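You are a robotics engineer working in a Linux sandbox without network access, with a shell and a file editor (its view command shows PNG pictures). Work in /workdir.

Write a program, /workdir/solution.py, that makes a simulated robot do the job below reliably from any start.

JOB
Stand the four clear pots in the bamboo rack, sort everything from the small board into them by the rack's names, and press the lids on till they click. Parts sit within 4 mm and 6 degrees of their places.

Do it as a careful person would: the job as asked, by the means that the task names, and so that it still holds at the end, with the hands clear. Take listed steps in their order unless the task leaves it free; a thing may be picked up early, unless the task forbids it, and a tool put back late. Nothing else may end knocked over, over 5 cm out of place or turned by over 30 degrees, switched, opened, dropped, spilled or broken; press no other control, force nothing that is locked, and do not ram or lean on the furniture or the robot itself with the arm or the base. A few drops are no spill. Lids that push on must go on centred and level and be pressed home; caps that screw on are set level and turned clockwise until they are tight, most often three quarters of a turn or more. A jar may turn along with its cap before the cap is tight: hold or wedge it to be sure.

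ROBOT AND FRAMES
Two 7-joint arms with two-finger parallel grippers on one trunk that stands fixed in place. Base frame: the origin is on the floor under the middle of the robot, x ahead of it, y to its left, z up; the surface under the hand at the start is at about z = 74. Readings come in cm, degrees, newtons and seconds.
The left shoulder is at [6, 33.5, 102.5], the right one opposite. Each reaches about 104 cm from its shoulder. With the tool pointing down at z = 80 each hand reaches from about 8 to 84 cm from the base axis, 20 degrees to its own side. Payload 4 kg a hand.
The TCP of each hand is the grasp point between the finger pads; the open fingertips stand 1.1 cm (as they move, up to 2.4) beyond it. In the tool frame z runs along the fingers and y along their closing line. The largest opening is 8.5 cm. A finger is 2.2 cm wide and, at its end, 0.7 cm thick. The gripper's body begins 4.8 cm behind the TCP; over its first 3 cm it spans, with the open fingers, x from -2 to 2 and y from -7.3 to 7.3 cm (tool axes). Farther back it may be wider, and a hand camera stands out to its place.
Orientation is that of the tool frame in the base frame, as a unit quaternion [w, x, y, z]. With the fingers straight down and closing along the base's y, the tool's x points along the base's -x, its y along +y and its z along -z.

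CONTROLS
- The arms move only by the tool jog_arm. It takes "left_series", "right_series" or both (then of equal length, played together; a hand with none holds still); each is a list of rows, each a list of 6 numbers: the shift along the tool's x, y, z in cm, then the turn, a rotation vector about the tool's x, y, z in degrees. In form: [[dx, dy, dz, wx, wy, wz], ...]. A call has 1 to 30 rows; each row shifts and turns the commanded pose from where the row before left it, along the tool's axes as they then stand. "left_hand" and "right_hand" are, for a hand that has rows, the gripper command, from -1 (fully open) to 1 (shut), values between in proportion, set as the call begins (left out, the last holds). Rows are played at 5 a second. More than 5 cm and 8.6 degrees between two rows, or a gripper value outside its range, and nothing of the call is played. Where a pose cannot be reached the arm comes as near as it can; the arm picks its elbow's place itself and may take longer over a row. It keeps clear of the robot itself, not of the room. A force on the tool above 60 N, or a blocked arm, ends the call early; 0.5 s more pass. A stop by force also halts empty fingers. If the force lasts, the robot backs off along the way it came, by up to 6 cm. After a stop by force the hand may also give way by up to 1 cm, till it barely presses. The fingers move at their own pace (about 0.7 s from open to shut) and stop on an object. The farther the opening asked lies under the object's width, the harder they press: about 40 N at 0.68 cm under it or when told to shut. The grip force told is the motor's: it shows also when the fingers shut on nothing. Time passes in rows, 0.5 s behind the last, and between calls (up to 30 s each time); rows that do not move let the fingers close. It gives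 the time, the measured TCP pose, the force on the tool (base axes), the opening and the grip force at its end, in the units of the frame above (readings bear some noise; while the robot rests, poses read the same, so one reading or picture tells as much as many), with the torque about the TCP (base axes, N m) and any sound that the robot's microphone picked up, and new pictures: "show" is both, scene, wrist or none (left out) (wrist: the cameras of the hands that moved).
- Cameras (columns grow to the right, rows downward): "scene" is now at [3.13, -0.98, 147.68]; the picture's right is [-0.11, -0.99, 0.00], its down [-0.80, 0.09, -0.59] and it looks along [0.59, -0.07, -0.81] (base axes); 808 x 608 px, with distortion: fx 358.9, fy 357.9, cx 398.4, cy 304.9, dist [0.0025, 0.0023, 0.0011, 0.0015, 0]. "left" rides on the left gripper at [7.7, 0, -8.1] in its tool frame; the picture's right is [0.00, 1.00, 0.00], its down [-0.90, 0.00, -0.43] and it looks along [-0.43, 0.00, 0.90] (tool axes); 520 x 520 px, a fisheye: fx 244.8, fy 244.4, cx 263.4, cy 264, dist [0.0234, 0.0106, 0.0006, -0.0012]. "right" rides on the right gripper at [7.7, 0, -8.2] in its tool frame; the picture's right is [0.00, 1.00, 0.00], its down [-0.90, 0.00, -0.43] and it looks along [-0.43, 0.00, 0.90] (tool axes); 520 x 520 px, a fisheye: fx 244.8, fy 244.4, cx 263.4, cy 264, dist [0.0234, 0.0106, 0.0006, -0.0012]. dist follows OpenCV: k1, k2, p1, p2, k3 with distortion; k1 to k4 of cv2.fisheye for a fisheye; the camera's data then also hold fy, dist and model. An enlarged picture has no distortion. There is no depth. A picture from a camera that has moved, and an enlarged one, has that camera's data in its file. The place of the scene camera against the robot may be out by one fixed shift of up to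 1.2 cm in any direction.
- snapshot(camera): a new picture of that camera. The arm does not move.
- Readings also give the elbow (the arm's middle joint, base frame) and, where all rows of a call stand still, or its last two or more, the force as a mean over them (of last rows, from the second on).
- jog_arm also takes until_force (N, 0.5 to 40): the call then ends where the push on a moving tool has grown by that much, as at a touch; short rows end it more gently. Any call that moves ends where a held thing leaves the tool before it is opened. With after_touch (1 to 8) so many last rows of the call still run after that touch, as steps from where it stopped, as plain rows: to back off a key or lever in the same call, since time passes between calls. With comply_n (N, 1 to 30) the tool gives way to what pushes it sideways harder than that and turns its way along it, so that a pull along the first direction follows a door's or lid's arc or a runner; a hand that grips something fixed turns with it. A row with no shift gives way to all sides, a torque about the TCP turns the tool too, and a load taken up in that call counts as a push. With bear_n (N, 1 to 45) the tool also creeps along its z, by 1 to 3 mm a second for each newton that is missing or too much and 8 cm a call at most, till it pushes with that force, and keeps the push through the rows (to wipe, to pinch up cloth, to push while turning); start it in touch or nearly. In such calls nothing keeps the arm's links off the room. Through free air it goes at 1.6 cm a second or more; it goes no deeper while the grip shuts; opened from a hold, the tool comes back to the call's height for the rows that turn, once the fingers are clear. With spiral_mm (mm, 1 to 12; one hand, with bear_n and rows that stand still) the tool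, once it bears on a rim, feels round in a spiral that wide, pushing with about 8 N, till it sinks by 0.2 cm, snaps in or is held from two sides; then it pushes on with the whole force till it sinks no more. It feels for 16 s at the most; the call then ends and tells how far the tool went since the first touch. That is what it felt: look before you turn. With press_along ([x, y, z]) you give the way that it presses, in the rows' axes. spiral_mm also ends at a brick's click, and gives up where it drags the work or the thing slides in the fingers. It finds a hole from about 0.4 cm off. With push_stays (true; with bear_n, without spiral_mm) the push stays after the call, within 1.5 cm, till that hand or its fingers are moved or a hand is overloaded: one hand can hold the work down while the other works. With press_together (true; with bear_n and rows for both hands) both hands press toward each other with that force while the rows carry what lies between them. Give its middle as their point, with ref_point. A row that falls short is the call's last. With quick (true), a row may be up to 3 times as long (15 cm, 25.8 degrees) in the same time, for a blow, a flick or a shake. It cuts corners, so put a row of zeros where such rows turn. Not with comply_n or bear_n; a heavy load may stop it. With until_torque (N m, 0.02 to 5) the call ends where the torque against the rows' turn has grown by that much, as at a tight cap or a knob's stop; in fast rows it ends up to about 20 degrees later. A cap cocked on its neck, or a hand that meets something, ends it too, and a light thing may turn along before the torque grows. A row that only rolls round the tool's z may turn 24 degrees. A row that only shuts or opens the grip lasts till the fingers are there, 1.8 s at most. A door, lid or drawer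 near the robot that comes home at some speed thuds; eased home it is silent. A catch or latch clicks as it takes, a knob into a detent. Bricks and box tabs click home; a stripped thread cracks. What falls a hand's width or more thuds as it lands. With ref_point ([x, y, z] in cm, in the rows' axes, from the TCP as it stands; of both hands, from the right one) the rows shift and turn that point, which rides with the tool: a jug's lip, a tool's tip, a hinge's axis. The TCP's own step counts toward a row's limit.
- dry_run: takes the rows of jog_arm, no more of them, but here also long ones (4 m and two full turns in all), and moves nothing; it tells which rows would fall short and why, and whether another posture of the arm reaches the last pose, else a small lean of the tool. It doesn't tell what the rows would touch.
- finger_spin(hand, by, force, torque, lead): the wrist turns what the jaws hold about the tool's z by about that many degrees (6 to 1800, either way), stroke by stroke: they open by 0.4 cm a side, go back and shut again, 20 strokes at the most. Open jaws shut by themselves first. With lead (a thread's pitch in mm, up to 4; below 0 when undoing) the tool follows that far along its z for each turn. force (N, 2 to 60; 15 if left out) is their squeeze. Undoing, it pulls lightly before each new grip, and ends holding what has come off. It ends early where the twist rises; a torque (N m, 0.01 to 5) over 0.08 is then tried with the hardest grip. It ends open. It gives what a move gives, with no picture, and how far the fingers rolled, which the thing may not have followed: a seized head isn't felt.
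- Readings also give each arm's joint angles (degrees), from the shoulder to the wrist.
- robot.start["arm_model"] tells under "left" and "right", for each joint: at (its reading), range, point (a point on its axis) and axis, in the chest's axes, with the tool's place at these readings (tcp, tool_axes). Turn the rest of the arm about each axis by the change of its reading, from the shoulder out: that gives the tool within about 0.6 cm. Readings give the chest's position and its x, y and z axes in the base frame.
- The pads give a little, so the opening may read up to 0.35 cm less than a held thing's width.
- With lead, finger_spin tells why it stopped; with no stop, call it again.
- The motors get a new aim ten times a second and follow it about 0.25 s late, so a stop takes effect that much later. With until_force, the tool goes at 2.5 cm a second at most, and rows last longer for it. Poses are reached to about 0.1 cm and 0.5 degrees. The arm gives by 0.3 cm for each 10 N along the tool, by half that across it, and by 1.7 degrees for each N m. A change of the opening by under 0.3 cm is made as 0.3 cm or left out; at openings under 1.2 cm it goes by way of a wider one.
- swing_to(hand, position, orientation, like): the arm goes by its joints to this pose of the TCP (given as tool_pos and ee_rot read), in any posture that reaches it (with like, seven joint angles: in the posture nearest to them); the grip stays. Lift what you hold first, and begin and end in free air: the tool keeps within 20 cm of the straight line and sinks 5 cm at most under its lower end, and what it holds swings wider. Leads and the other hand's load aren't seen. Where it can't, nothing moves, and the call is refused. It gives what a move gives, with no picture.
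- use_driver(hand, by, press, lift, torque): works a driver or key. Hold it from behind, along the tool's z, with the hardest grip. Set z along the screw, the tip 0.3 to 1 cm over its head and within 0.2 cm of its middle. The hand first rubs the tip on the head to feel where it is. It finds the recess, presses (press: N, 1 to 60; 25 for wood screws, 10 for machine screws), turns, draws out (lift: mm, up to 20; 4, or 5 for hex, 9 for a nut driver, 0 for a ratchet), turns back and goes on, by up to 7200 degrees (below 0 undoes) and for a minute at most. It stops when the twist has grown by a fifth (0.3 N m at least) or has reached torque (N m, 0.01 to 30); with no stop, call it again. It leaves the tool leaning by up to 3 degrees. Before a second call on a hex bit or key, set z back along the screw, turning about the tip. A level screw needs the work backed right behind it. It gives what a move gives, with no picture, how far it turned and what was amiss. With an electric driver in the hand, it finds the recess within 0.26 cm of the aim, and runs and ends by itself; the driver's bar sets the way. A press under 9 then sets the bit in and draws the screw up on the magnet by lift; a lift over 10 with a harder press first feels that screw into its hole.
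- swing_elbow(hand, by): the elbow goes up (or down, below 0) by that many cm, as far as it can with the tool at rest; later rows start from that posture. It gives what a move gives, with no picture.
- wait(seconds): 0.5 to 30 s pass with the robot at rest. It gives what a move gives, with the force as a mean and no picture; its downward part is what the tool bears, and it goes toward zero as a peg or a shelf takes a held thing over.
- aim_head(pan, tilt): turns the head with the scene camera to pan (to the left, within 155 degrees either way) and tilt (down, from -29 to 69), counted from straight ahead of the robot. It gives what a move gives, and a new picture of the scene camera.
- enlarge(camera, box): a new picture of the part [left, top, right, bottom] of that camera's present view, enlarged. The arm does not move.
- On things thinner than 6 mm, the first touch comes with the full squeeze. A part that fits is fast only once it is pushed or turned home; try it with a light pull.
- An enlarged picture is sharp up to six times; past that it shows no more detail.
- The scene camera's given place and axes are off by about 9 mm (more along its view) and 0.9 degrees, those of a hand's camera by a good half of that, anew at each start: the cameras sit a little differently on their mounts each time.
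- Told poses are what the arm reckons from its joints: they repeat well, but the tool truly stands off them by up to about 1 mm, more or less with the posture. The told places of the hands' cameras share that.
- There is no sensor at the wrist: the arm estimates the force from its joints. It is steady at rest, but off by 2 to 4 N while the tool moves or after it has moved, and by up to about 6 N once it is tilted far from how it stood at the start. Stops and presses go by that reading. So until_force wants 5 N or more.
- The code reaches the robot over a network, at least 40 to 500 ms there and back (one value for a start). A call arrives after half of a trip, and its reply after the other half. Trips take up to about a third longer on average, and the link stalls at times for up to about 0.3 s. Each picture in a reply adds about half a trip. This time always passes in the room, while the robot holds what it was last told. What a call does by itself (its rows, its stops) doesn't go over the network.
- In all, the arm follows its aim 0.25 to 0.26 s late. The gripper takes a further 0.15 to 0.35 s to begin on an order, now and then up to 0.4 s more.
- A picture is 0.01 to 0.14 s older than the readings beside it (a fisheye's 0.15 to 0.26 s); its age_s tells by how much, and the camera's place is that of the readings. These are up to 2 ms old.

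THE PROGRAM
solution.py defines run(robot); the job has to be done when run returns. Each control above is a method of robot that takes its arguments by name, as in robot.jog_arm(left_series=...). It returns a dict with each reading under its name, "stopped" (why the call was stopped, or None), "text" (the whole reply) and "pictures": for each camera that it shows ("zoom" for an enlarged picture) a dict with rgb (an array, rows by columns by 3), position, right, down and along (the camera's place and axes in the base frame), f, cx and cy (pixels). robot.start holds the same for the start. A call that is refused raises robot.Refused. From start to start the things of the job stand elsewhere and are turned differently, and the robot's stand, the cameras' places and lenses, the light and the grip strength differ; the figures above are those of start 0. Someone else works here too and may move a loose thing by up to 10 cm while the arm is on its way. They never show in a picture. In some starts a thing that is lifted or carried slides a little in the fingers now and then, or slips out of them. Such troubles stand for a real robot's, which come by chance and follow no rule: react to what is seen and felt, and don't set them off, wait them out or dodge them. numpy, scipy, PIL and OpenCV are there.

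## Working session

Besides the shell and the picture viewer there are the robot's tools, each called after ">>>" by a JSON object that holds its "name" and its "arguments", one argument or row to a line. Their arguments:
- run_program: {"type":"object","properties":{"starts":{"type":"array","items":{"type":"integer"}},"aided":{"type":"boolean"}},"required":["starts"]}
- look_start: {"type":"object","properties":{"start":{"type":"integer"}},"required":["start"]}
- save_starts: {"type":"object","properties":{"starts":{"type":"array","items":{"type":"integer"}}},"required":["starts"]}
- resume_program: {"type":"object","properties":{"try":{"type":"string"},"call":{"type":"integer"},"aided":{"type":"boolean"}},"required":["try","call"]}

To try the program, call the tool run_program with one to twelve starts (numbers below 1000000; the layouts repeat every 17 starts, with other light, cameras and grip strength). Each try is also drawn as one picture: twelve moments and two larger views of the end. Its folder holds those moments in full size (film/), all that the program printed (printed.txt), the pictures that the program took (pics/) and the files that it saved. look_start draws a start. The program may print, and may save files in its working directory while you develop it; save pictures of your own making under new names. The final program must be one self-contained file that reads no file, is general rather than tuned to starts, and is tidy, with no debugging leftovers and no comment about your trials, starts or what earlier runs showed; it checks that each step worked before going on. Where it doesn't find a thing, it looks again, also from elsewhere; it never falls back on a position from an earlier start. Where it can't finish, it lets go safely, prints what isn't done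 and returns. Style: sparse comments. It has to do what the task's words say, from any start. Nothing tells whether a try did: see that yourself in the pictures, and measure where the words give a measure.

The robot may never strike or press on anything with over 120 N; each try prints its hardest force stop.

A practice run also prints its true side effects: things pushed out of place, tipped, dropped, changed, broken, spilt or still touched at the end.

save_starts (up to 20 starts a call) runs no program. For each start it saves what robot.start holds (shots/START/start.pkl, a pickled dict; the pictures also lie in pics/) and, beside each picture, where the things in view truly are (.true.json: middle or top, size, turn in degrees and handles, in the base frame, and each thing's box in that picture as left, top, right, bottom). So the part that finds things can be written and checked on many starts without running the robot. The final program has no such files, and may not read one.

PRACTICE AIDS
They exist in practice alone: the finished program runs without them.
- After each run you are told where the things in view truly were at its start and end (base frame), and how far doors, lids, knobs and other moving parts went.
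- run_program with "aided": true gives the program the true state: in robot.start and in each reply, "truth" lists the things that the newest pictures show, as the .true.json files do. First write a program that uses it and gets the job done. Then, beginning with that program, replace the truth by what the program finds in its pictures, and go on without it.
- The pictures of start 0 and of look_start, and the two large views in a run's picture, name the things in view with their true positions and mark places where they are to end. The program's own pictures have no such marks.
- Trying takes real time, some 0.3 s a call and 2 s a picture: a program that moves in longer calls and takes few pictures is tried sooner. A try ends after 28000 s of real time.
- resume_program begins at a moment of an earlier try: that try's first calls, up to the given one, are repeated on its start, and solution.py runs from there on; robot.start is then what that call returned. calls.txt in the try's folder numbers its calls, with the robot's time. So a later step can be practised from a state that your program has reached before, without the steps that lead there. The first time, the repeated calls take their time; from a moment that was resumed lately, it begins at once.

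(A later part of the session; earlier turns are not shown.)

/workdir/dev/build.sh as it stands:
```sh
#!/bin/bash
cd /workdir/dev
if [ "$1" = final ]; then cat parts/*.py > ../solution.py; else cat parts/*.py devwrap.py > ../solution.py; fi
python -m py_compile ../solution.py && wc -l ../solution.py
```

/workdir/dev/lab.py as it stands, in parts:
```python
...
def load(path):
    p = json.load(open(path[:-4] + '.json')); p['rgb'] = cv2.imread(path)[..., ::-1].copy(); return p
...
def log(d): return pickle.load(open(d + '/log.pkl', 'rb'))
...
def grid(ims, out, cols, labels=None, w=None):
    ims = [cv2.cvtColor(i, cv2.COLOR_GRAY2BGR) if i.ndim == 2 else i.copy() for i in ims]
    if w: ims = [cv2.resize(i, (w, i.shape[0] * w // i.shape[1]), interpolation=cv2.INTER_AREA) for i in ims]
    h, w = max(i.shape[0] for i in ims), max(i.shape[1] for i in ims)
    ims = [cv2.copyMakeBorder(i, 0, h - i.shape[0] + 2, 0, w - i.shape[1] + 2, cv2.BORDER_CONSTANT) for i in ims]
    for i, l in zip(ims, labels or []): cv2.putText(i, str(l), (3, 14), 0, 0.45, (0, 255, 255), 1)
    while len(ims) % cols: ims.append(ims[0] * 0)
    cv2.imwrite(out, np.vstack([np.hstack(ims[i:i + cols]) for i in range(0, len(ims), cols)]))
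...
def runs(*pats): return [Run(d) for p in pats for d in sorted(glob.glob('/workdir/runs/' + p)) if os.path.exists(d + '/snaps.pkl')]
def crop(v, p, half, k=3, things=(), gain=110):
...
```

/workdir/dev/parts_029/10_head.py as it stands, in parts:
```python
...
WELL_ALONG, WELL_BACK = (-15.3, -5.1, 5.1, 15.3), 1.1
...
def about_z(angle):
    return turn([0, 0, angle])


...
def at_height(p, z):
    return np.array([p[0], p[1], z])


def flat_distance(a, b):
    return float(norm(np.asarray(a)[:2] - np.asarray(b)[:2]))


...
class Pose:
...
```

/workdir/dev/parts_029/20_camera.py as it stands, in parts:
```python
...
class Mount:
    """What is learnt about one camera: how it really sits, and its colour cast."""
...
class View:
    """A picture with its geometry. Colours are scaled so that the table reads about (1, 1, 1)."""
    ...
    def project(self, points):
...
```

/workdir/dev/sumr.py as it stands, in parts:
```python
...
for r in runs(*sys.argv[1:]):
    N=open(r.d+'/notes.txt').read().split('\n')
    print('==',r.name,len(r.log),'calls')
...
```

>>> {"name": "run_program", "arguments": {
  "starts": [63,64,65,66,67,68,69,70,71,72,73,74]
}}

```text
start 63: the program ran to its end; ended at 689 s after 281 calls; force stops 0; side effects: none; picture: runs/030_start63/film.png
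truly, at the start (base frame, cm): bamboo prep rack middle [73.7, -4.9, 75.0], turned -91.0 degrees; prep pot middle [53.0, 11.2, 76.7], turned -86.0 degrees; prep pot middle [55.5, -1.2, 76.7], turned -88.0 degrees; prep pot middle [58.3, -13.7, 76.7], turned 178.0 degrees; prep pot middle [53.5, -28.2, 76.7], turned -83.0 degrees; small peeled onion middle [59.4, 42.0, 75.6], turned -163.0 degrees; small peeled onion middle [63.0, 35.3, 77.0], turned 24.0 degrees; small peeled onion middle [67.9, 21.7, 77.0], turned -10.0 degrees; small jalapeno middle [78.3, 39.4, 75.0], turned -156.0 degrees; small jalapeno middle [60.2, 28.5, 76.4], turned -73.0 degrees; thyme bunch middle [50.0, 31.8, 76.3], turned -67.0 degrees; scallion bunch middle [51.1, 22.0, 76.4], turned 174.0 degrees; prep pot lid middle [53.2, -44.2, 75.6], turned -125.0 degrees; prep pot lid middle [68.0, -35.4, 75.6], turned 46.0 degrees; prep pot lid middle [86.9, -37.4, 75.6], turned 26.0 degrees; prep pot lid middle [85.7, 25.6, 75.6], turned 131.0 degrees
truly, at the end (base frame, cm): bamboo prep rack middle [74.8, -4.7, 75.0], turned -91.0 degrees; prep pot middle [76.3, 10.6, 77.3], turned -28.0 degrees; prep pot middle [76.2, 0.4, 77.3], turned -93.0 degrees; prep pot middle [76.0, -9.8, 77.3], turned 120.0 degrees; prep pot middle [75.9, -20.0, 77.3], turned -42.0 degrees; small peeled onion middle [75.4, 8.8, 76.6], turned 127.0 degrees; small peeled onion middle [76.0, 12.5, 76.6], turned -41.0 degrees; small jalapeno middle [74.9, 1.9, 76.1], turned -175.0 degrees; small jalapeno middle [77.4, -0.2, 76.0], turned -161.0 degrees; thyme bunch middle [76.5, -9.6, 75.9], turned 165.0 degrees; scallion bunch middle [76.3, -19.8, 76.0], turned 165.0 degrees; prep pot lid middle [75.9, -20.0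, 81.1], turned -36.0 degrees; prep pot lid middle [76.2, 0.4, 81.1], turned 66.0 degrees; prep pot lid middle [76.0, -9.8, 81.1], turned 76.0 degrees; prep pot lid middle [76.3, 10.6, 81.1], turned 101.0 degrees; white pizza box right lid wing middle [54.2, 58.2, 74.1], turned to 0.0 degrees (shut 90.0, open 0.0)
truly, parts that move: white pizza box right lid wing turns from 90 (shut) to 0 (open) degrees: 0 at the start, 0 to 0 on the way, 0 at the end
Setback: the thyme slipped out of the fingers.
The pots stand in the rack, filled and closed.

start 64: the program ran to its end; ended at 764 s after 274 calls; force stops 0; side effects: none; picture: runs/030_start64/film.png
truly, at the start (base frame, cm): bamboo prep rack middle [57.5, -10.0, 75.0], turned -90.0 degrees; prep pot middle [44.4, 5.2, 76.7], turned -91.0 degrees; prep pot middle [44.0, -6.9, 76.7], turned -82.0 degrees; prep pot middle [44.3, -19.3, 76.7], turned -90.0 degrees; prep pot middle [43.5, -30.2, 76.7], turned -90.0 degrees; small peeled onion middle [68.3, 9.6, 75.6], turned 166.0 degrees; small peeled onion middle [63.8, 24.0, 75.6], turned 26.0 degrees; small peeled onion middle [57.9, 36.9, 75.6], turned -14.0 degrees; small jalapeno middle [58.1, 15.5, 76.4], turned -14.0 degrees; small jalapeno middle [50.9, 15.1, 76.4], turned 7.0 degrees; thyme bunch middle [37.8, 22.5, 74.9], turned -153.0 degrees; scallion bunch middle [40.8, 36.2, 75.0], turned -4.0 degrees; prep pot lid middle [41.0, -44.2, 75.6], turned -159.0 degrees; prep pot lid middle [57.7, -38.7, 75.6], turned -10.0 degrees; prep pot lid middle [75.7, -41.0, 75.6], turned 106.0 degrees; prep pot lid middle [81.0, 19.6, 75.6], turned 2.0 degrees
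truly, at the end (base frame, cm): bamboo prep rack middle [57.8, -9.9, 75.0], turned -91.0 degrees; prep pot middle [59.2, 5.4, 77.3], turned -118.0 degrees; prep pot middle [59.1, -4.6, 77.3], turned -90.0 degrees; prep pot middle [59.0, -15.0, 77.3], turned -90.0 degrees; prep pot middle [58.8, -25.1, 77.3], turned -100.0 degrees; small peeled onion middle [58.7, 4.0, 76.6], turned -77.0 degrees; small jalapeno middle [59.9, -4.5, 75.8], turned 91.0 degrees; small jalapeno middle [57.3, -5.9, 75.8], turned 103.0 degrees; thyme bunch middle [58.9, -14.6, 75.9], turned 44.0 degrees; scallion bunch middle [59.2, -25.1, 76.0], turned 17.0 degrees; prep pot lid middle [58.8, -25.1, 81.1], turned -160.0 degrees; prep pot lid middle [59.1, -4.6, 81.1], turned -39.0 degrees; prep pot lid middle [59.0, -15.0, 81.1], turned 176.0 degrees; prep pot lid middle [59.2, 5.4, 81.1], turned -68.0 degrees; white pizza box lid flap middle [54.8, 42.4, 74.1], turned to 0.0 degrees (shut 90.0, open 0.0); white pizza box lid middle [54.8, 53.5, 74.1], turned to 0.0 degrees (shut 90.0, open 0.0)
truly, parts that move: white pizza box lid flap turns from 90 (shut) to 0 (open) degrees: 0 at the start, 0 to 0 on the way, 0 at the end; white pizza box lid turns from 90 (shut) to 0 (open) degrees: 0 at the start, 0 to 0 on the way, 0 at the end; white pizza box right lid wing turns from 90 (shut) to 0 (open) degrees: 0 at the start, 0 to 0 on the way, 0 at the end
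The pots stand in the rack, filled and closed.

start 65: the program ran to its end; ended at 737 s after 278 calls; force stops 0; side effects: none; picture: runs/030_start65/film.png
truly, at the start (base frame, cm): bamboo prep rack middle [62.1, -11.3, 75.0], turned -88.0 degrees; prep pot middle [48.5, 6.0, 76.7], turned -90.0 degrees; prep pot middle [47.3, -6.2, 76.7], turned -82.0 degrees; prep pot middle [48.5, -18.2, 76.7], turned -90.0 degrees; prep pot middle [47.6, -32.7, 76.7], turned -85.0 degrees; small peeled onion middle [73.8, 4.4, 75.6], turned -141.0 degrees; small peeled onion middle [49.2, 37.2, 75.6], turned -9.0 degrees; small peeled onion middle [75.2, 12.1, 75.6], turned 19.0 degrees; small jalapeno middle [63.8, 26.0, 76.4], turned 80.0 degrees; small jalapeno middle [62.8, 17.5, 76.4], turned 42.0 degrees; thyme bunch middle [62.9, 37.3, 74.9], turned 23.0 degrees; scallion bunch middle [47.0, 15.9, 76.4], turned -159.0 degrees; prep pot lid middle [52.7, -47.2, 75.6], turned -174.0 degrees; prep pot lid middle [67.2, -44.9, 75.6], turned 66.0 degrees; prep pot lid middle [86.8, -38.3, 75.6], turned 116.0 degrees; prep pot lid middle [82.0, 24.7, 75.6], turned -141.0 degrees
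truly, at the end (base frame, cm): bamboo prep rack middle [62.5, -11.3, 75.0], turned -88.0 degrees; prep pot middle [63.3, 4.0, 77.3], turned -50.0 degrees; prep pot middle [63.6, -6.2, 77.3], turned -123.0 degrees; prep pot middle [64.0, -16.3, 77.3], turned -89.0 degrees; prep pot middle [64.1, -26.4, 77.3], turned -165.0 degrees; small peeled onion middle [64.4, 2.0, 76.6], turned -144.0 degrees; small peeled onion middle [61.4, 2.7, 76.7], turned 101.0 degrees; small jalapeno middle [65.9, -5.9, 76.1], turned 66.0 degrees; small jalapeno middle [63.3, -6.5, 75.7], turned 42.0 degrees; thyme bunch middle [64.2, -16.3, 75.9], turned 85.0 degrees; scallion bunch middle [64.3, -26.1, 76.0], turned -149.0 degrees; prep pot lid middle [64.1, -26.4, 81.1], turned -173.0 degrees; prep pot lid middle [64.0, -16.3, 81.1], turned 67.0 degrees; prep pot lid middle [63.6, -6.2, 81.1], turned -165.0 degrees; prep pot lid middle [63.3, 4.0, 81.1], turned 148.0 degrees; white pizza box right lid wing middle [49.2, 53.2, 74.1], turned to 0.0 degrees (shut 90.0, open 0.0)
truly, parts that move: white pizza box right lid wing turns from 90 (shut) to 0 (open) degrees: 0 at the start, 0 to 0 on the way, 0 at the end; white pizza box lid flap turns from 90 (shut) to 0 (open) degrees: 0 at the start, 0 to 0 on the way, 0 at the end
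Setback: the fingers did not get hold of the pot.
The pots stand in the rack, filled and closed.

start 66: the program ran to its end; ended at 696 s after 272 calls; force stops 0; side effects: none; picture: runs/030_start66/film.png
truly, at the start (base frame, cm): bamboo prep rack middle [57.5, -11.0, 75.0], turned -91.0 degrees; prep pot middle [39.0, 7.0, 76.7], turned 7.0 degrees; prep pot middle [42.6, -5.4, 76.7], turned -101.0 degrees; prep pot middle [40.9, -17.9, 76.7], turned 177.0 degrees; prep pot middle [42.0, -29.5, 76.7], turned -83.0 degrees; small peeled onion middle [42.0, 36.0, 75.6], turned 32.0 degrees; small peeled onion middle [70.7, -5.8, 75.6], turned -172.0 degrees; small peeled onion middle [66.2, 29.0, 75.6], turned -48.0 degrees; small jalapeno middle [60.5, 15.1, 76.4], turned -140.0 degrees; small jalapeno middle [69.9, 8.3, 75.0], turned 95.0 degrees; thyme bunch middle [40.1, 28.7, 76.3], turned 165.0 degrees; scallion bunch middle [56.3, 37.7, 75.2], turned -117.0 degrees; prep pot lid middle [39.6, -43.0, 75.6], turned -61.0 degrees; prep pot lid middle [53.6, -45.5, 75.6], turned -92.0 degrees; prep pot lid middle [66.6, -42.3, 75.6], turned -73.0 degrees; prep pot lid middle [83.5, 19.1, 75.6], turned 44.0 degrees
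truly, at the end (base frame, cm): bamboo prep rack middle [57.7, -10.9, 75.0], turned -91.0 degrees; prep pot middle [59.2, 4.4, 77.3], turned -19.0 degrees; prep pot middle [59.0, -5.8, 77.3], turned -110.0 degrees; prep pot middle [58.8, -15.9, 77.3], turned 177.0 degrees; prep pot middle [58.7, -26.1, 77.3], turned -93.0 degrees; small peeled onion middle [58.0, 4.8, 76.6], turned 102.0 degrees; small peeled onion middle [60.1, 2.3, 76.6], turned -12.0 degrees; small jalapeno middle [58.9, -4.9, 76.0], turned -176.0 degrees; small jalapeno middle [59.8, -6.6, 76.0], turned 18.0 degrees; thyme bunch middle [59.1, -16.8, 75.9], turned -106.0 degrees; scallion bunch middle [58.8, -25.4, 76.0], turned -136.0 degrees; prep pot lid middle [58.8, -15.9, 81.1], turned -71.0 degrees; prep pot lid middle [58.7, -26.1, 81.1], turned -91.0 degrees; prep pot lid middle [59.0, -5.8, 81.1], turned -103.0 degrees; prep pot lid middle [59.2, 4.4, 81.1], turned -25.0 degrees; white pizza box lid flap middle [54.8, 42.4, 74.2], turned to -0.0 degrees (shut 90.0, open 0.0)
truly, parts that move: white pizza box lid flap turns from 90 (shut) to 0 (open) degrees: -0 at the start, -0 to -0 on the way, -0 at the end; white pizza box lid turns from 90 (shut) to 0 (open) degrees: 0 at the start, 0 to 0 on the way, 0 at the end; white pizza box right lid wing turns from 90 (shut) to 0 (open) degrees: -0 at the start, -0 to -0 on the way, -0 at the end
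The pots stand in the rack, filled and closed.

start 67: the program ran to its end; ended at 766 s after 284 calls; force stops 0; side effects: none; picture: runs/030_start67/film.png
truly, at the start (base frame, cm): bamboo prep rack middle [63.0, -17.0, 75.0], turned -90.0 degrees; prep pot middle [46.6, -0.1, 76.7], turned -88.0 degrees; prep pot middle [48.2, -12.0, 76.7], turned -96.0 degrees; prep pot middle [48.4, -23.8, 76.7], turned -83.0 degrees; prep pot middle [50.0, -36.4, 76.7], turned 178.0 degrees; small peeled onion middle [46.3, 31.6, 75.6], turned -18.0 degrees; small peeled onion middle [68.9, 28.5, 75.6], turned -68.0 degrees; small peeled onion middle [75.9, 25.7, 75.6], turned 145.0 degrees; small jalapeno middle [41.1, 21.7, 75.0], turned 153.0 degrees; small jalapeno middle [62.2, 32.9, 75.0], turned 137.0 degrees; thyme bunch middle [74.5, 2.2, 74.9], turned 102.0 degrees; scallion bunch middle [42.9, 14.4, 75.9], turned -42.0 degrees; prep pot lid middle [47.7, -49.1, 75.6], turned 1.0 degrees; prep pot lid middle [59.3, -51.5, 75.6], turned -96.0 degrees; prep pot lid middle [75.4, -49.8, 75.6], turned -15.0 degrees; prep pot lid middle [74.2, 14.1, 75.6], turned 74.0 degrees
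truly, at the end (base frame, cm): bamboo prep rack middle [63.4, -17.1, 75.0], turned -90.0 degrees; prep pot middle [64.8, -1.9, 77.3], turned -114.0 degrees; prep pot middle [64.7, -11.9, 77.3], turned -108.0 degrees; prep pot middle [64.7, -22.2, 77.3], turned -92.0 degrees; prep pot middle [64.7, -32.4, 77.3], turned 178.0 degrees; small peeled onion middle [62.8, -2.9, 76.6], turned 70.0 degrees; small peeled onion middle [65.8, -3.9, 76.6], turned -1.0 degrees; small jalapeno middle [66.3, -11.8, 76.0], turned 155.0 degrees; small jalapeno middle [63.8, -12.8, 75.8], turned 82.0 degrees; thyme bunch middle [64.8, -21.3, 75.9], turned 51.0 degrees; scallion bunch middle [65.0, -32.4, 76.0], turned -163.0 degrees; prep pot lid middle [64.7, -11.9, 81.1], turned -28.0 degrees; prep pot lid middle [64.7, -32.4, 81.1], turned -96.0 degrees; prep pot lid middle [64.7, -22.2, 81.1], turned 60.0 degrees; prep pot lid middle [64.8, -1.9, 81.1], turned 64.0 degrees; white pizza box right lid wing middle [49.2, 48.2, 74.1], turned to 0.0 degrees (shut 90.0, open 0.0)
truly, parts that move: white pizza box right lid wing turns from 90 (shut) to 0 (open) degrees: 0 at the start, 0 to 0 on the way, 0 at the end; white pizza box lid turns from 90 (shut) to 0 (open) degrees: 0 at the start, 0 to 0 on the way, 0 at the end
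The pots stand in the rack, filled and closed.

start 68: the program ran to its end; ended at 739 s after 277 calls; force stops 0; side effects: none; picture: runs/030_start68/film.png
truly, at the start (base frame, cm): bamboo prep rack middle [60.9, -12.9, 75.0], turned -80.0 degrees; prep pot middle [42.0, 6.4, 76.7], turned -80.0 degrees; prep pot middle [44.5, -7.8, 76.7], turned -178.0 degrees; prep pot middle [43.0, -19.6, 76.7], turned 93.0 degrees; prep pot middle [40.0, -31.6, 76.7], turned 3.0 degrees; small peeled onion middle [64.5, 30.3, 75.6], turned 104.0 degrees; small peeled onion middle [43.8, 37.2, 75.6], turned 28.0 degrees; small peeled onion middle [60.0, 9.9, 75.5], turned 70.0 degrees; small jalapeno middle [57.0, 35.8, 75.1], turned -157.0 degrees; small jalapeno middle [54.0, 22.7, 76.4], turned 123.0 degrees; thyme bunch middle [38.4, 29.8, 74.9], turned -142.0 degrees; scallion bunch middle [39.8, 19.2, 76.4], turned -26.0 degrees; prep pot lid middle [45.3, -45.3, 75.6], turned -107.0 degrees; prep pot lid middle [61.9, -44.3, 75.6], turned 74.0 degrees; prep pot lid middle [76.1, -45.3, 75.6], turned 167.0 degrees; prep pot lid middle [85.2, 21.9, 75.6], turned -103.0 degrees
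truly, at the end (base frame, cm): bamboo prep rack middle [61.0, -12.8, 75.0], turned -80.0 degrees; prep pot middle [59.7, 2.5, 77.3], turned -110.0 degrees; prep pot middle [61.4, -7.6, 77.3], turned 171.0 degrees; prep pot middle [63.1, -17.7, 77.3], turned 96.0 degrees; prep pot middle [64.7, -27.8, 77.3], turned -45.0 degrees; small peeled onion middle [58.3, 2.9, 76.6], turned 111.0 degrees; small peeled onion middle [60.6, 0.5, 76.6], turned -14.0 degrees; small jalapeno middle [60.4, -7.6, 76.1], turned 72.0 degrees; small jalapeno middle [62.7, -8.2, 76.0], turned 33.0 degrees; thyme bunch middle [63.2, -17.2, 75.9], turned 29.0 degrees; scallion bunch middle [64.1, -27.3, 76.0], turned 32.0 degrees; prep pot lid middle [61.4, -7.6, 81.1], turned -128.0 degrees; prep pot lid middle [63.1, -17.7, 81.1], turned 64.0 degrees; prep pot lid middle [64.7, -27.8, 81.1], turned -123.0 degrees; prep pot lid middle [59.7, 2.5, 81.1], turned -172.0 degrees; white pizza box lid flap middle [54.8, 42.4, 74.1], turned to 0.0 degrees (shut 90.0, open 0.0)
truly, parts that move: white pizza box lid flap turns from 90 (shut) to 0 (open) degrees: 0 at the start, 0 to 0 on the way, 0 at the end
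The pots stand in the rack, filled and closed.

start 69: the program ran to its end; ended at 646 s after 268 calls; force stops 0; side effects: none; picture: runs/030_start69/film.png
truly, at the start (base frame, cm): bamboo prep rack middle [65.5, -5.8, 75.0], turned -90.0 degrees; prep pot middle [50.8, 9.6, 76.7], turned -91.0 degrees; prep pot middle [50.8, -2.2, 76.7], turned -94.0 degrees; prep pot middle [48.7, -14.0, 76.7], turned -89.0 degrees; prep pot middle [47.0, -26.3, 76.7], turned -96.0 degrees; small peeled onion middle [63.7, 43.2, 75.6], turned 97.0 degrees; small peeled onion middle [68.1, 28.3, 75.6], turned 58.0 degrees; small peeled onion middle [75.3, 20.8, 75.6], turned -78.0 degrees; small jalapeno middle [54.6, 42.9, 75.0], turned -39.0 degrees; small jalapeno middle [55.4, 23.4, 76.4], turned 37.0 degrees; thyme bunch middle [68.0, 36.3, 74.9], turned 23.0 degrees; scallion bunch middle [48.7, 23.5, 76.4], turned -128.0 degrees; prep pot lid middle [48.2, -39.7, 75.6], turned -117.0 degrees; prep pot lid middle [63.1, -40.3, 75.6], turned -97.0 degrees; prep pot lid middle [85.9, -38.1, 75.6], turned 98.0 degrees; prep pot lid middle [88.5, 30.1, 75.6], turned 171.0 degrees
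truly, at the end (base frame, cm): bamboo prep rack middle [65.6, -5.7, 75.0], turned -90.0 degrees; prep pot middle [66.9, 9.4, 77.3], turned -62.0 degrees; prep pot middle [66.9, -0.5, 77.3], turned -115.0 degrees; prep pot middle [66.9, -10.8, 77.3], turned -117.0 degrees; prep pot middle [66.8, -21.0, 77.3], turned -105.0 degrees; small peeled onion middle [65.1, 9.2, 76.6], turned 33.0 degrees; small peeled onion middle [68.3, 7.7, 76.6], turned 26.0 degrees; small jalapeno middle [66.2, -0.1, 76.0], turned -172.0 degrees; small jalapeno middle [67.8, -1.2, 75.8], turned 30.0 degrees; thyme bunch middle [66.4, -10.2, 75.9], turned -44.0 degrees; scallion bunch middle [67.2, -21.1, 76.0], turned -151.0 degrees; prep pot lid middle [66.9, -10.8, 81.1], turned -48.0 degrees; prep pot lid middle [66.8, -21.0, 81.1], turned -146.0 degrees; prep pot lid middle [66.9, -0.5, 81.1], turned 179.0 degrees; prep pot lid middle [66.9, 9.4, 81.1], turned 101.0 degrees; white pizza box lid flap middle [59.8, 47.4, 74.1], turned to 0.0 degrees (shut 90.0, open 0.0)
truly, parts that move: white pizza box lid flap turns from 90 (shut) to 0 (open) degrees: 0 at the start, 0 to 0 on the way, 0 at the end; white pizza box right lid wing turns from 90 (shut) to 0 (open) degrees: 0 at the start, 0 to 0 on the way, 0 at the end
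The pots stand in the rack, filled and closed.

start 70: the program ran to its end; ended at 680 s after 262 calls; force stops 0; side effects: none; picture: runs/030_start70/film.png
truly, at the start (base frame, cm): bamboo prep rack middle [58.1, -19.0, 75.0], turned -90.0 degrees; prep pot middle [43.9, 0.1, 76.7], turned -179.0 degrees; prep pot middle [43.7, -11.5, 76.7], turned -81.0 degrees; prep pot middle [42.6, -23.8, 76.7], turned -88.0 degrees; prep pot middle [42.9, -37.5, 76.7], turned -67.0 degrees; small peeled onion middle [38.9, 30.8, 75.6], turned 152.0 degrees; small peeled onion middle [78.5, 12.5, 75.6], turned 165.0 degrees; small peeled onion middle [73.0, 10.1, 75.6], turned -20.0 degrees; small jalapeno middle [70.0, 3.1, 75.0], turned 95.0 degrees; small jalapeno middle [37.8, 22.6, 75.1], turned -139.0 degrees; thyme bunch middle [52.8, 33.6, 75.1], turned 85.0 degrees; scallion bunch middle [41.4, 13.0, 76.4], turned -82.0 degrees; prep pot lid middle [38.3, -50.9, 75.6], turned 98.0 degrees; prep pot lid middle [56.5, -49.2, 75.6], turned -168.0 degrees; prep pot lid middle [76.8, -46.6, 75.6], turned 27.0 degrees; prep pot lid middle [76.7, 24.7, 75.6], turned 67.0 degrees
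truly, at the end (base frame, cm): bamboo prep rack middle [58.3, -19.0, 75.0], turned -90.0 degrees; prep pot middle [59.5, -3.7, 77.3], turned 152.0 degrees; prep pot middle [59.6, -13.9, 77.3], turned -90.0 degrees; prep pot middle [59.5, -24.0, 77.3], turned -98.0 degrees; prep pot middle [59.6, -34.2, 77.3], turned -65.0 degrees; small peeled onion middle [57.6, -2.7, 76.6], turned -151.0 degrees; small peeled onion middle [59.8, -5.7, 76.6], turned -166.0 degrees; small jalapeno middle [60.9, -13.8, 76.0], turned 58.0 degrees; small jalapeno middle [58.9, -13.5, 76.1], turned -98.0 degrees; thyme bunch middle [59.6, -24.6, 76.0], turned 96.0 degrees; scallion bunch middle [59.9, -33.6, 76.0], turned -151.0 degrees; prep pot lid middle [59.6, -34.2, 81.1], turned 118.0 degrees; prep pot lid middle [59.5, -24.0, 81.1], turned -168.0 degrees; prep pot lid middle [59.6, -13.9, 81.1], turned 98.0 degrees; prep pot lid middle [59.5, -3.7, 81.1], turned 7.0 degrees; white pizza box lid middle [54.7, 48.5, 74.2], turned to 0.0 degrees (shut 90.0, open 0.0)
truly, parts that move: white pizza box lid turns from 90 (shut) to 0 (open) degrees: 0 at the start, 0 to 0 on the way, 0 at the end; white pizza box right lid wing turns from 90 (shut) to 0 (open) degrees: 0 at the start, 0 to 0 on the way, 0 at the end
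The pots stand in the rack, filled and closed.

start 71: the program ran to its end; ended at 692 s after 293 calls; force stops 0; side effects: none; picture: runs/030_start71/film.png
truly, at the start (base frame, cm): bamboo prep rack middle [66.7, -5.9, 75.0], turned -92.0 degrees; prep pot middle [47.8, 12.9, 76.7], turned -100.0 degrees; prep pot middle [50.1, -0.7, 76.7], turned -164.0 degrees; prep pot middle [49.4, -14.3, 76.7], turned -87.0 degrees; prep pot middle [49.1, -26.0, 76.7], turned -88.0 degrees; small peeled onion middle [52.4, 43.1, 75.6], turned 109.0 degrees; small peeled onion middle [75.8, 36.8, 75.6], turned -18.0 degrees; small peeled onion middle [67.8, 27.1, 75.6], turned 135.0 degrees; small jalapeno middle [44.4, 39.0, 76.4], turned -95.0 degrees; small jalapeno middle [55.5, 26.9, 76.4], turned 43.0 degrees; thyme bunch middle [68.2, 36.2, 74.9], turned -79.0 degrees; scallion bunch middle [46.2, 28.1, 76.4], turned 54.0 degrees; prep pot lid middle [47.0, -39.7, 75.6], turned 126.0 degrees; prep pot lid middle [65.1, -39.3, 75.6], turned -88.0 degrees; prep pot lid middle [84.6, -33.6, 75.6], turned -95.0 degrees; prep pot lid middle [81.9, 25.6, 75.6], turned 130.0 degrees
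truly, at the end (base frame, cm): bamboo prep rack middle [67.0, -5.8, 75.0], turned -92.0 degrees; prep pot middle [68.7, 9.4, 77.3], turned -81.0 degrees; prep pot middle [68.5, -0.6, 77.3], turned 177.0 degrees; prep pot middle [68.1, -10.8, 77.3], turned -96.0 degrees; prep pot middle [67.8, -21.0, 77.3], turned -98.0 degrees; small peeled onion middle [66.4, 9.4, 76.6], turned 65.0 degrees; small jalapeno middle [67.9, -2.1, 75.8], turned 113.0 degrees; small jalapeno middle [70.0, -0.1, 76.0], turned 72.0 degrees; thyme bunch middle [68.7, -11.1, 75.9], turned -94.0 degrees; scallion bunch middle [68.3, -21.1, 76.0], turned 47.0 degrees; prep pot lid middle [67.8, -21.0, 81.1], turned 76.0 degrees; prep pot lid middle [68.1, -10.8, 81.1], turned -9.0 degrees; prep pot lid middle [68.5, -0.6, 81.1], turned -44.0 degrees; prep pot lid middle [68.7, 9.4, 81.1], turned 70.0 degrees; white pizza box lid flap middle [59.8, 47.4, 74.1], turned to 0.0 degrees (shut 90.0, open 0.0); white pizza box right lid wing middle [49.2, 58.2, 74.1], turned to 0.0 degrees (shut 90.0, open 0.0)
truly, parts that move: white pizza box lid flap turns from 90 (shut) to 0 (open) degrees: 0 at the start, 0 to 0 on the way, 0 at the end; white pizza box right lid wing turns from 90 (shut) to 0 (open) degrees: 0 at the start, 0 to 0 on the way, 0 at the end
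Setback: the fingers did not get hold of the pot.
Setback: the fingers met something on their way to the jalapeno.
Setback: the jalapeno slid in the fingers.
The pots stand in the rack, filled and closed.

start 72: the program ran to its end; ended at 789 s after 272 calls; force stops 0; side effects: none; picture: runs/030_start72/film.png
truly, at the start (base frame, cm): bamboo prep rack middle [55.3, -15.8, 75.0], turned -102.0 degrees; prep pot middle [38.2, 1.2, 76.7], turned -91.0 degrees; prep pot middle [37.3, -10.1, 76.7], turned -84.0 degrees; prep pot middle [37.8, -22.1, 76.7], turned -87.0 degrees; prep pot middle [37.3, -38.5, 76.7], turned -85.0 degrees; small peeled onion middle [54.1, 30.4, 75.6], turned 85.0 degrees; small peeled onion middle [70.0, 23.1, 75.6], turned -110.0 degrees; small peeled onion middle [61.9, 24.2, 75.6], turned 171.0 degrees; small jalapeno middle [53.0, 18.0, 76.4], turned -33.0 degrees; small jalapeno middle [44.0, 10.5, 76.4], turned 87.0 degrees; thyme bunch middle [36.0, 26.2, 76.3], turned 114.0 degrees; scallion bunch middle [33.1, 11.6, 75.2], turned -112.0 degrees; prep pot lid middle [38.8, -52.5, 75.6], turned 75.0 degrees; prep pot lid middle [51.5, -45.8, 75.6], turned -87.0 degrees; prep pot lid middle [64.7, -48.6, 75.6], turned -170.0 degrees; prep pot lid middle [74.0, 13.4, 75.6], turned 174.0 degrees
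truly, at the end (base frame, cm): bamboo prep rack middle [55.3, -15.8, 75.0], turned -102.0 degrees; prep pot middle [59.7, -1.0, 77.3], turned -120.0 degrees; prep pot middle [57.4, -10.9, 77.3], turned -94.0 degrees; prep pot middle [55.4, -20.9, 77.3], turned -98.0 degrees; prep pot middle [53.4, -30.9, 77.3], turned -88.0 degrees; small peeled onion middle [57.6, -0.2, 76.6], turned 154.0 degrees; small peeled onion middle [59.7, -3.3, 76.6], turned -61.0 degrees; small jalapeno middle [58.1, -11.2, 76.0], turned 38.0 degrees; small jalapeno middle [56.0, -10.8, 76.0], turned 25.0 degrees; thyme bunch middle [55.4, -20.4, 76.0], turned 51.0 degrees; scallion bunch middle [53.8, -30.7, 76.2], turned -144.0 degrees; prep pot lid middle [53.4, -30.9, 81.1], turned 75.0 degrees; prep pot lid middle [57.4, -10.9, 81.1], turned -117.0 degrees; prep pot lid middle [55.4, -20.9, 81.1], turned -176.0 degrees; prep pot lid middle [59.7, -1.0, 81.1], turned 124.0 degrees; white pizza box lid middle [49.8, 48.5, 74.1], turned to 0.0 degrees (shut 90.0, open 0.0)
truly, parts that move: white pizza box lid turns from 90 (shut) to 0 (open) degrees: 0 at the start, 0 to 0 on the way, 0 at the end; white pizza box lid flap turns from 90 (shut) to 0 (open) degrees: 0 at the start, 0 to 0 on the way, 0 at the end
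The pots stand in the rack, filled and closed.

start 73: the program ran to its end; ended at 738 s after 284 calls; force stops 0; side effects: none; picture: runs/030_start73/film.png
truly, at the start (base frame, cm): bamboo prep rack middle [58.0, -4.5, 75.0], turned -92.0 degrees; prep pot middle [41.9, 10.9, 76.7], turned -94.0 degrees; prep pot middle [42.1, -1.3, 76.7], turned -83.0 degrees; prep pot middle [42.5, -12.9, 76.7], turned -91.0 degrees; prep pot middle [40.3, -28.6, 76.7], turned 96.0 degrees; small peeled onion middle [78.3, 21.7, 75.6], turned -36.0 degrees; small peeled onion middle [68.9, 15.6, 75.6], turned -92.0 degrees; small peeled onion middle [56.4, 25.9, 77.0], turned 138.0 degrees; small jalapeno middle [60.5, 44.6, 75.0], turned -63.0 degrees; small jalapeno middle [46.6, 22.6, 76.4], turned 35.0 degrees; thyme bunch middle [35.5, 33.7, 74.9], turned 28.0 degrees; scallion bunch middle [36.5, 23.2, 75.8], turned -43.0 degrees; prep pot lid middle [41.7, -42.4, 75.6], turned -139.0 degrees; prep pot lid middle [55.9, -38.5, 75.6], turned 72.0 degrees; prep pot lid middle [71.2, -43.1, 75.6], turned -35.0 degrees; prep pot lid middle [77.5, 33.5, 75.6], turned 151.0 degrees
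truly, at the end (base frame, cm): bamboo prep rack middle [58.1, -4.5, 75.0], turned -92.0 degrees; prep pot middle [59.9, 10.7, 77.3], turned -53.0 degrees; prep pot middle [59.6, 0.7, 77.3], turned -115.0 degrees; prep pot middle [59.1, -9.5, 77.3], turned -101.0 degrees; prep pot middle [58.5, -19.7, 77.3], turned 85.0 degrees; small peeled onion middle [58.2, 10.0, 76.6], turned -159.0 degrees; small peeled onion middle [61.4, 9.1, 76.6], turned -6.0 degrees; small jalapeno middle [57.7, 1.8, 76.1], turned -158.0 degrees; small jalapeno middle [60.1, 0.2, 75.7], turned 58.0 degrees; thyme bunch middle [59.1, -9.2, 75.9], turned 43.0 degrees; scallion bunch middle [58.2, -19.8, 76.0], turned -150.0 degrees; prep pot lid middle [58.5, -19.7, 81.1], turned -149.0 degrees; prep pot lid middle [59.6, 0.7, 81.1], turned 31.0 degrees; prep pot lid middle [59.1, -9.5, 81.1], turned -65.0 degrees; prep pot lid middle [59.9, 10.7, 81.1], turned -169.0 degrees; white pizza box lid flap middle [54.7, 47.3, 74.2], turned to -0.0 degrees (shut 90.0, open 0.0)
truly, parts that move: white pizza box lid flap turns from 90 (shut) to 0 (open) degrees: -0 at the start, -0 to -0 on the way, -0 at the end; white pizza box lid turns from 90 (shut) to 0 (open) degrees: 0 at the start, 0 to 0 on the way, 0 at the end
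Setback: the fingers did not get hold of the pot.
The pots stand in the rack, filled and closed.

start 74: the program ran to its end; ended at 761 s after 291 calls; force stops 0; side effects: none; picture: runs/030_start74/film.png
truly, at the start (base frame, cm): bamboo prep rack middle [65.5, -12.8, 75.0], turned -95.0 degrees; prep pot middle [48.6, 5.1, 76.7], turned -82.0 degrees; prep pot middle [49.5, -7.3, 76.7], turned -93.0 degrees; prep pot middle [49.1, -18.9, 76.7], turned -91.0 degrees; prep pot middle [48.1, -30.6, 76.7], turned -91.0 degrees; small peeled onion middle [82.7, 21.3, 75.6], turned 123.0 degrees; small peeled onion middle [62.4, 13.8, 77.0], turned -53.0 degrees; small peeled onion middle [48.3, 26.5, 77.0], turned -2.0 degrees; small jalapeno middle [76.5, 31.5, 75.0], turned -94.0 degrees; small jalapeno middle [50.0, 37.0, 75.0], turned -123.0 degrees; thyme bunch middle [66.2, 36.8, 74.9], turned -24.0 degrees; scallion bunch middle [46.5, 19.5, 76.4], turned 103.0 degrees; prep pot lid middle [47.8, -42.8, 75.6], turned -83.0 degrees; prep pot lid middle [63.6, -45.4, 75.6], turned -67.0 degrees; prep pot lid middle [84.5, -41.9, 75.6], turned 123.0 degrees; prep pot lid middle [73.7, 21.6, 75.6], turned -84.0 degrees
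truly, at the end (base frame, cm): bamboo prep rack middle [65.9, -12.7, 75.0], turned -95.0 degrees; prep pot middle [68.5, 2.3, 77.3], turned -62.0 degrees; prep pot middle [67.6, -7.7, 77.3], turned -122.0 degrees; prep pot middle [66.7, -17.9, 77.3], turned -112.0 degrees; prep pot middle [65.8, -28.1, 77.3], turned -100.0 degrees; small peeled onion middle [67.2, 2.2, 76.6], turned 113.0 degrees; small jalapeno middle [68.5, -6.7, 76.0], turned -96.0 degrees; small jalapeno middle [67.5, -8.4, 75.8], turned -74.0 degrees; thyme bunch middle [67.4, -17.6, 75.9], turned -134.0 degrees; scallion bunch middle [66.7, -28.0, 76.0], turned 32.0 degrees; prep pot lid middle [66.7, -17.9, 81.1], turned -65.0 degrees; prep pot lid middle [65.8, -28.1, 81.1], turned -65.0 degrees; prep pot lid middle [67.6, -7.7, 81.1], turned -166.0 degrees; prep pot lid middle [68.5, 2.3, 81.1], turned -74.0 degrees; white pizza box right lid wing middle [49.2, 53.2, 74.1], turned to 0.0 degrees (shut 90.0, open 0.0); white pizza box lid flap middle [59.8, 42.4, 74.1], turned to 0.0 degrees (shut 90.0, open 0.0)
truly, parts that move: white pizza box right lid wing turns from 90 (shut) to 0 (open) degrees: 0 at the start, 0 to 0 on the way, 0 at the end; white pizza box lid flap turns from 90 (shut) to 0 (open) degrees: 0 at the start, 0 to 0 on the way, 0 at the end
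Setback: the jalapeno slipped out of the fingers.
Setback: the jalapeno has to be tried afresh.
The pots stand in the rack, filled and closed.
```

```bash
cd /workdir/runs/030_start63; ls; ls pics | wc -l; tail -n 12 calls.txt | cut -c1-200; cd /workdir/dev; cat > t42.py <<'EOF'
from lab import *
# rack x, y, yaw; four pots; four lids, as told at the end of each try
E={63:((74.8,-4.7,-91),[(76.3,10.6),(76.2,.4),(76.0,-9.8),(75.9,-20.0)]),
64:((57.8,-9.9,-91),[(59.2,5.4),(59.1,-4.6),(59.0,-15.0),(58.8,-25.1)]),
65:((62.5,-11.3,-88),[(63.3,4.0),(63.6,-6.2),(64.0,-16.3),(64.1,-26.4)]),
66:((57.7,-10.9,-91),[(59.2,4.4),(59.0,-5.8),(58.8,-15.9),(58.7,-26.1)]),
67:((63.4,-17.1,-90),[(64.8,-1.9),(64.7,-11.9),(64.7,-22.2),(64.7,-32.4)]),
68:((61.0,-12.8,-80),[(59.7,2.5),(61.4,-7.6),(63.1,-17.7),(64.7,-27.8)]),
69:((65.6,-5.7,-90),[(66.9,9.4),(66.9,-.5),(66.9,-10.8),(66.8,-21.0)]),
70:((58.3,-19.0,-90),[(59.5,-3.7),(59.6,-13.9),(59.5,-24.0),(59.6,-34.2)]),
71:((67.0,-5.8,-92),[(68.7,9.4),(68.5,-.6),(68.1,-10.8),(67.8,-21.0)]),
72:((55.3,-15.8,-102),[(59.7,-1.0),(57.4,-10.9),(55.4,-20.9),(53.4,-30.9)]),
73:((58.1,-4.5,-92),[(59.9,10.7),(59.6,.7),(59.1,-9.5),(58.5,-19.7)]),
74:((65.9,-12.7,-95),[(68.5,2.3),(67.6,-7.7),(66.7,-17.9),(65.8,-28.1)])}
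ims=[];L=[]
for s,((x,y,yaw),pots) in E.items():
    rack=Pose(np.array([x,y,76.]),about_z(yaw)); seats=[rack@[a,WELL_BACK,0] for a in WELL_ALONG]
    print(s,[round(flat_distance(p,q),2) for p,q in zip(pots,seats)])
    d=f'/workdir/runs/030_start{s}'
    f=sorted(glob.glob(d+'/pics/*_zoom.png'),key=lambda f:int(os.path.basename(f).split('_')[0]))
    best=[]
    for g in glob.glob(d+'/pics/*_left.png')+glob.glob(d+'/pics/*_right.png'):
        j=json.load(open(g[:-4]+'.json')); best.append((int(os.path.basename(g).split('_')[0]),g,j))
    best.sort(key=lambda b:b[0])
    lastzoom=[int(os.path.basename(g).split('_')[0]) for g in f]
    # hand pictures taken near the onion pot before the survey that opens the lid stage
    cut=lastzoom[-6] if len(lastzoom)>=6 else 1e9
    cand=[b for b in best if b[0]<cut and flat_distance(b[2]['position'],seats[0])<19 and b[2]['position'][2]<100]
    for n,g,j in cand[::-1]:
        v=View(load(g),Mount(gain=np.ones(3,np.float32)/110),74.); q=v.project(np.array([at_height(seats[0],77.5)]))[0]
        if 90<q[0]<430 and 70<q[1]<300: break
    ims.append(crop(v,at_height(seats[0],77.5),85,2,gain=150)); L.append(f'{s} pic {n}')
grid(ims,'m0.png',4,L)
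EOF
python t42.py
```

```text
calls.txt
film
film.png
pics
printed.txt
solution.py
168
270 674.1 s jog_arm
271 676.8 s jog_arm
272 679.5 s jog_arm
273 680.8 s jog_arm
274 681.9 s jog_arm
275 682.1 s snapshot
276 685.3 s jog_arm
277 686.8 s swing_to
278 688.0 s aim_head
279 688.5 s enlarge
280 688.8 s enlarge
281 689.1 s enlarge
63 [0.13, 0.21, 0.19, 0.27]
64 [0.04, 0.25, 0.19, 0.2]
65 [0.24, 0.18, 0.23, 0.16]
66 [0.13, 0.11, 0.15, 0.2]
67 [0.32, 0.22, 0.2, 0.2]
68 [0.28, 0.2, 0.15, 0.13]
69 [0.28, 0.22, 0.2, 0.1]
70 [0.1, 0.2, 0.14, 0.22]
71 [0.08, 0.26, 0.22, 0.27]
72 [0.16, 0.14, 0.14, 0.23]
73 [0.17, 0.26, 0.16, 0.21]
74 [0.22, 0.16, 0.15, 0.15]
```

View /workdir/dev/m0.png

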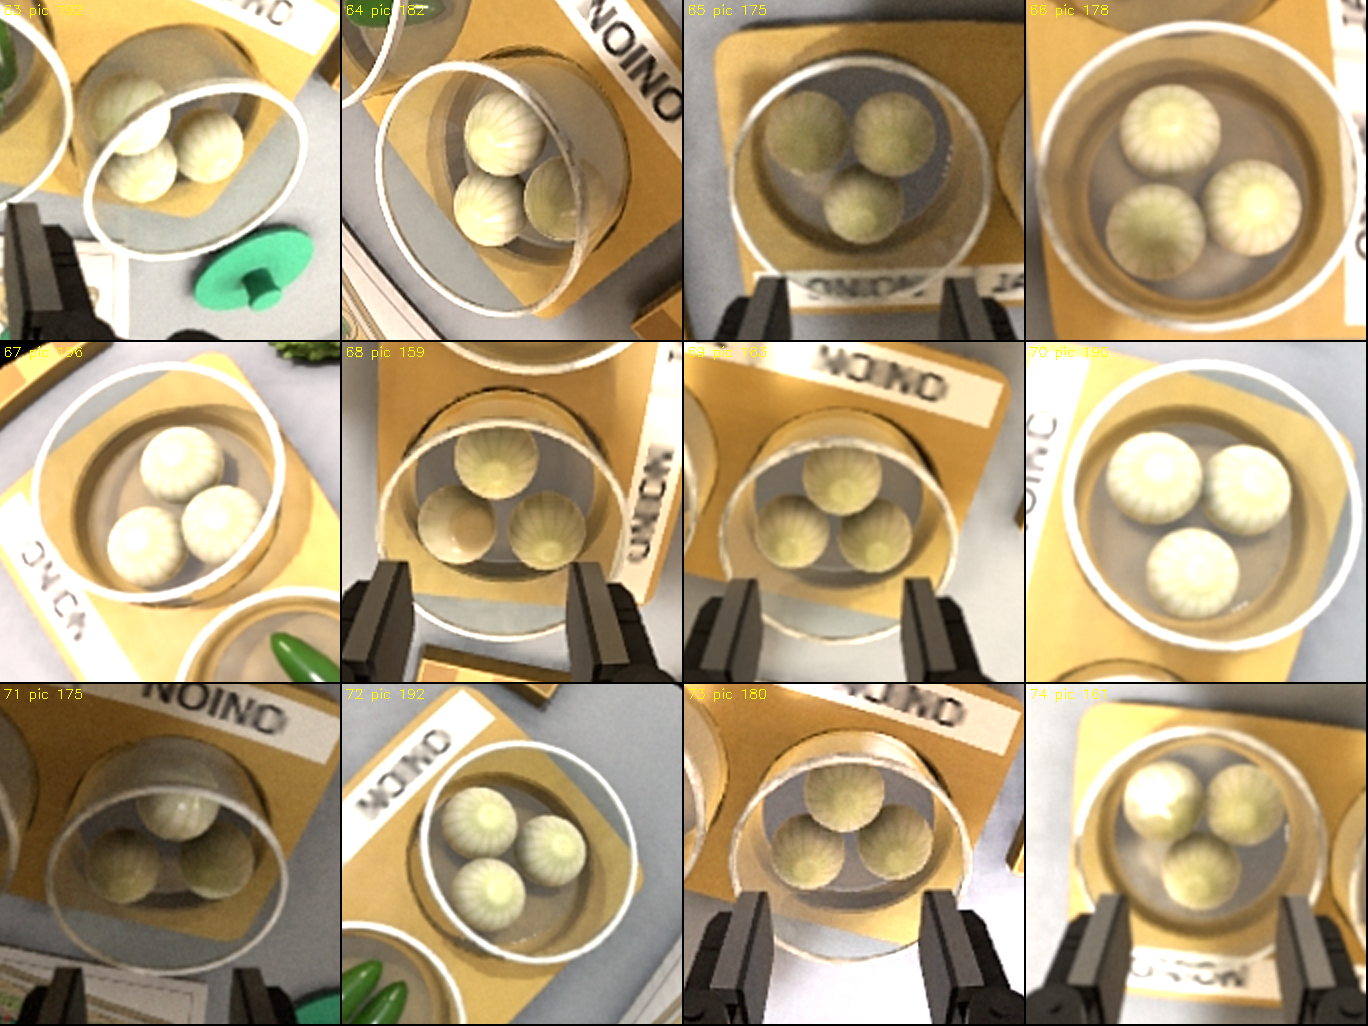

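View /workdir/runs/030_start71/film.png

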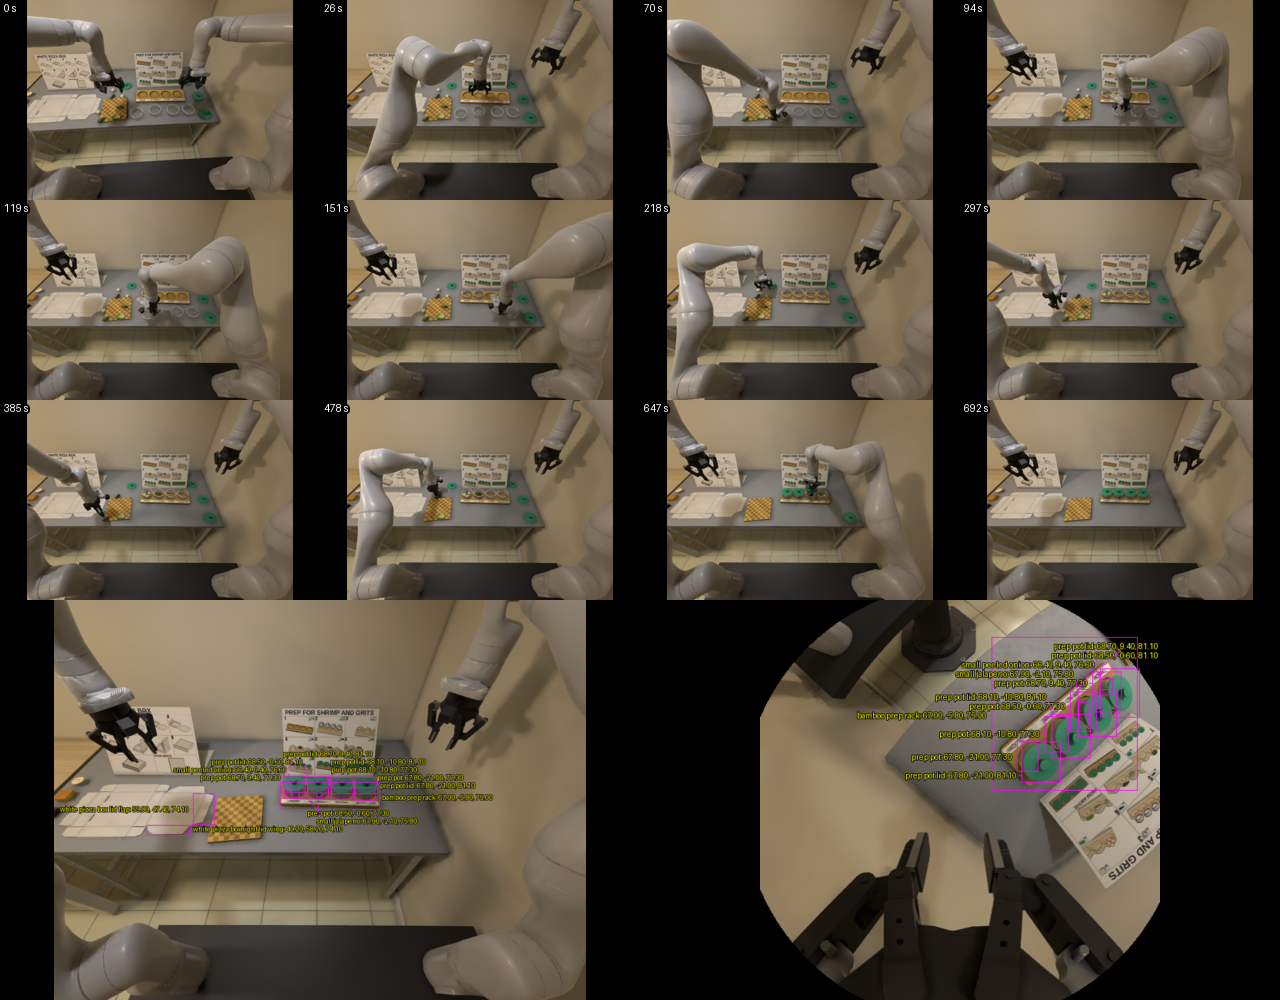

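```bash
cd /workdir/dev; cat > t43.py <<'EOF'
from lab import *
import re
# where the rack truly was at each picture, in the aided tries
for r in runs('029*','019*'):
    out=[];last=None
    N=open(r.d+'/notes.txt').read().split('\n')
    for n in sorted(r.files):
        t=[t for t in r.log[n-1][2].get('truth',[]) if 'rack' in t['name']]
        if not t: continue
        p=np.array(t[0]['centre'][:2])
        if last is not None and norm(p-last[1])>0.12:
            what=[m[1] for l in N if (m:=re.match(r'\[\d+\] find_seat .*load.(\w+)',l)) and last[0]<=int(l[1:l.index(']')])<n]
            out.append(f'{last[0]}-{n} {what[-1:]} {(p-last[1]).round(1)}')
        first=p if last is None else first
        last=(n,p)
    print(r.name,(p-first).round(1),' | '.join(out))
EOF
python t43.py
```

```text
029s51 [0.2 0. ] 268-277 ['lid'] [ 0.1 -0.1]
029s52 [0.2 0.1] 
029s53 [0.1 0.1] 100-105 ['onion'] [0.1 0.1]
029s54 [0.2 0. ] 
029s55 [0. 0.] 
029s56 [0. 0.] 
029s57 [0.3 0. ] 
029s58 [0.1 0.1] 
029s59 [0.1 0.1] 132-137 ['onion'] [-0.1  0.1]
029s60 [0.4 0.2] 114-119 ['onion'] [0.1 0.1] | 129-134 ['onion'] [0.2 0.1]
029s61 [0.2 0.1] 
029s62 [0.1 0. ] 252-259 ['lid'] [0.1 0.1]
019s19 [0.1 0. ] 
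019s23 [0.2 0. ] 
019s24 [0.1 0. ] 
019s25 [0.1 0. ] 
019s26 [0.2 0.1] 99-104 ['onion'] [0.1 0.1]
019s27 [0.2 0. ] 232-240 ['lid'] [ 0.1 -0.1]
019s29 [0.3 0.2] 242-250 ['lid'] [0.2 0.1]
019s30 [0.1 0.1] 
019s31 [0.2 0.1] 53-58 ['pot'] [0.1 0.1]
019s32 [0.2 0. ] 118-123 ['onion'] [0.2 0. ]
019s33 [0.2 0.1] 101-106 ['onion'] [0.1 0.1]
```

```bash
cd /workdir/dev; cp ../solution.py final_030.py; cp -r parts parts_030; ./build.sh
```

```text
1868 ../solution.py
```

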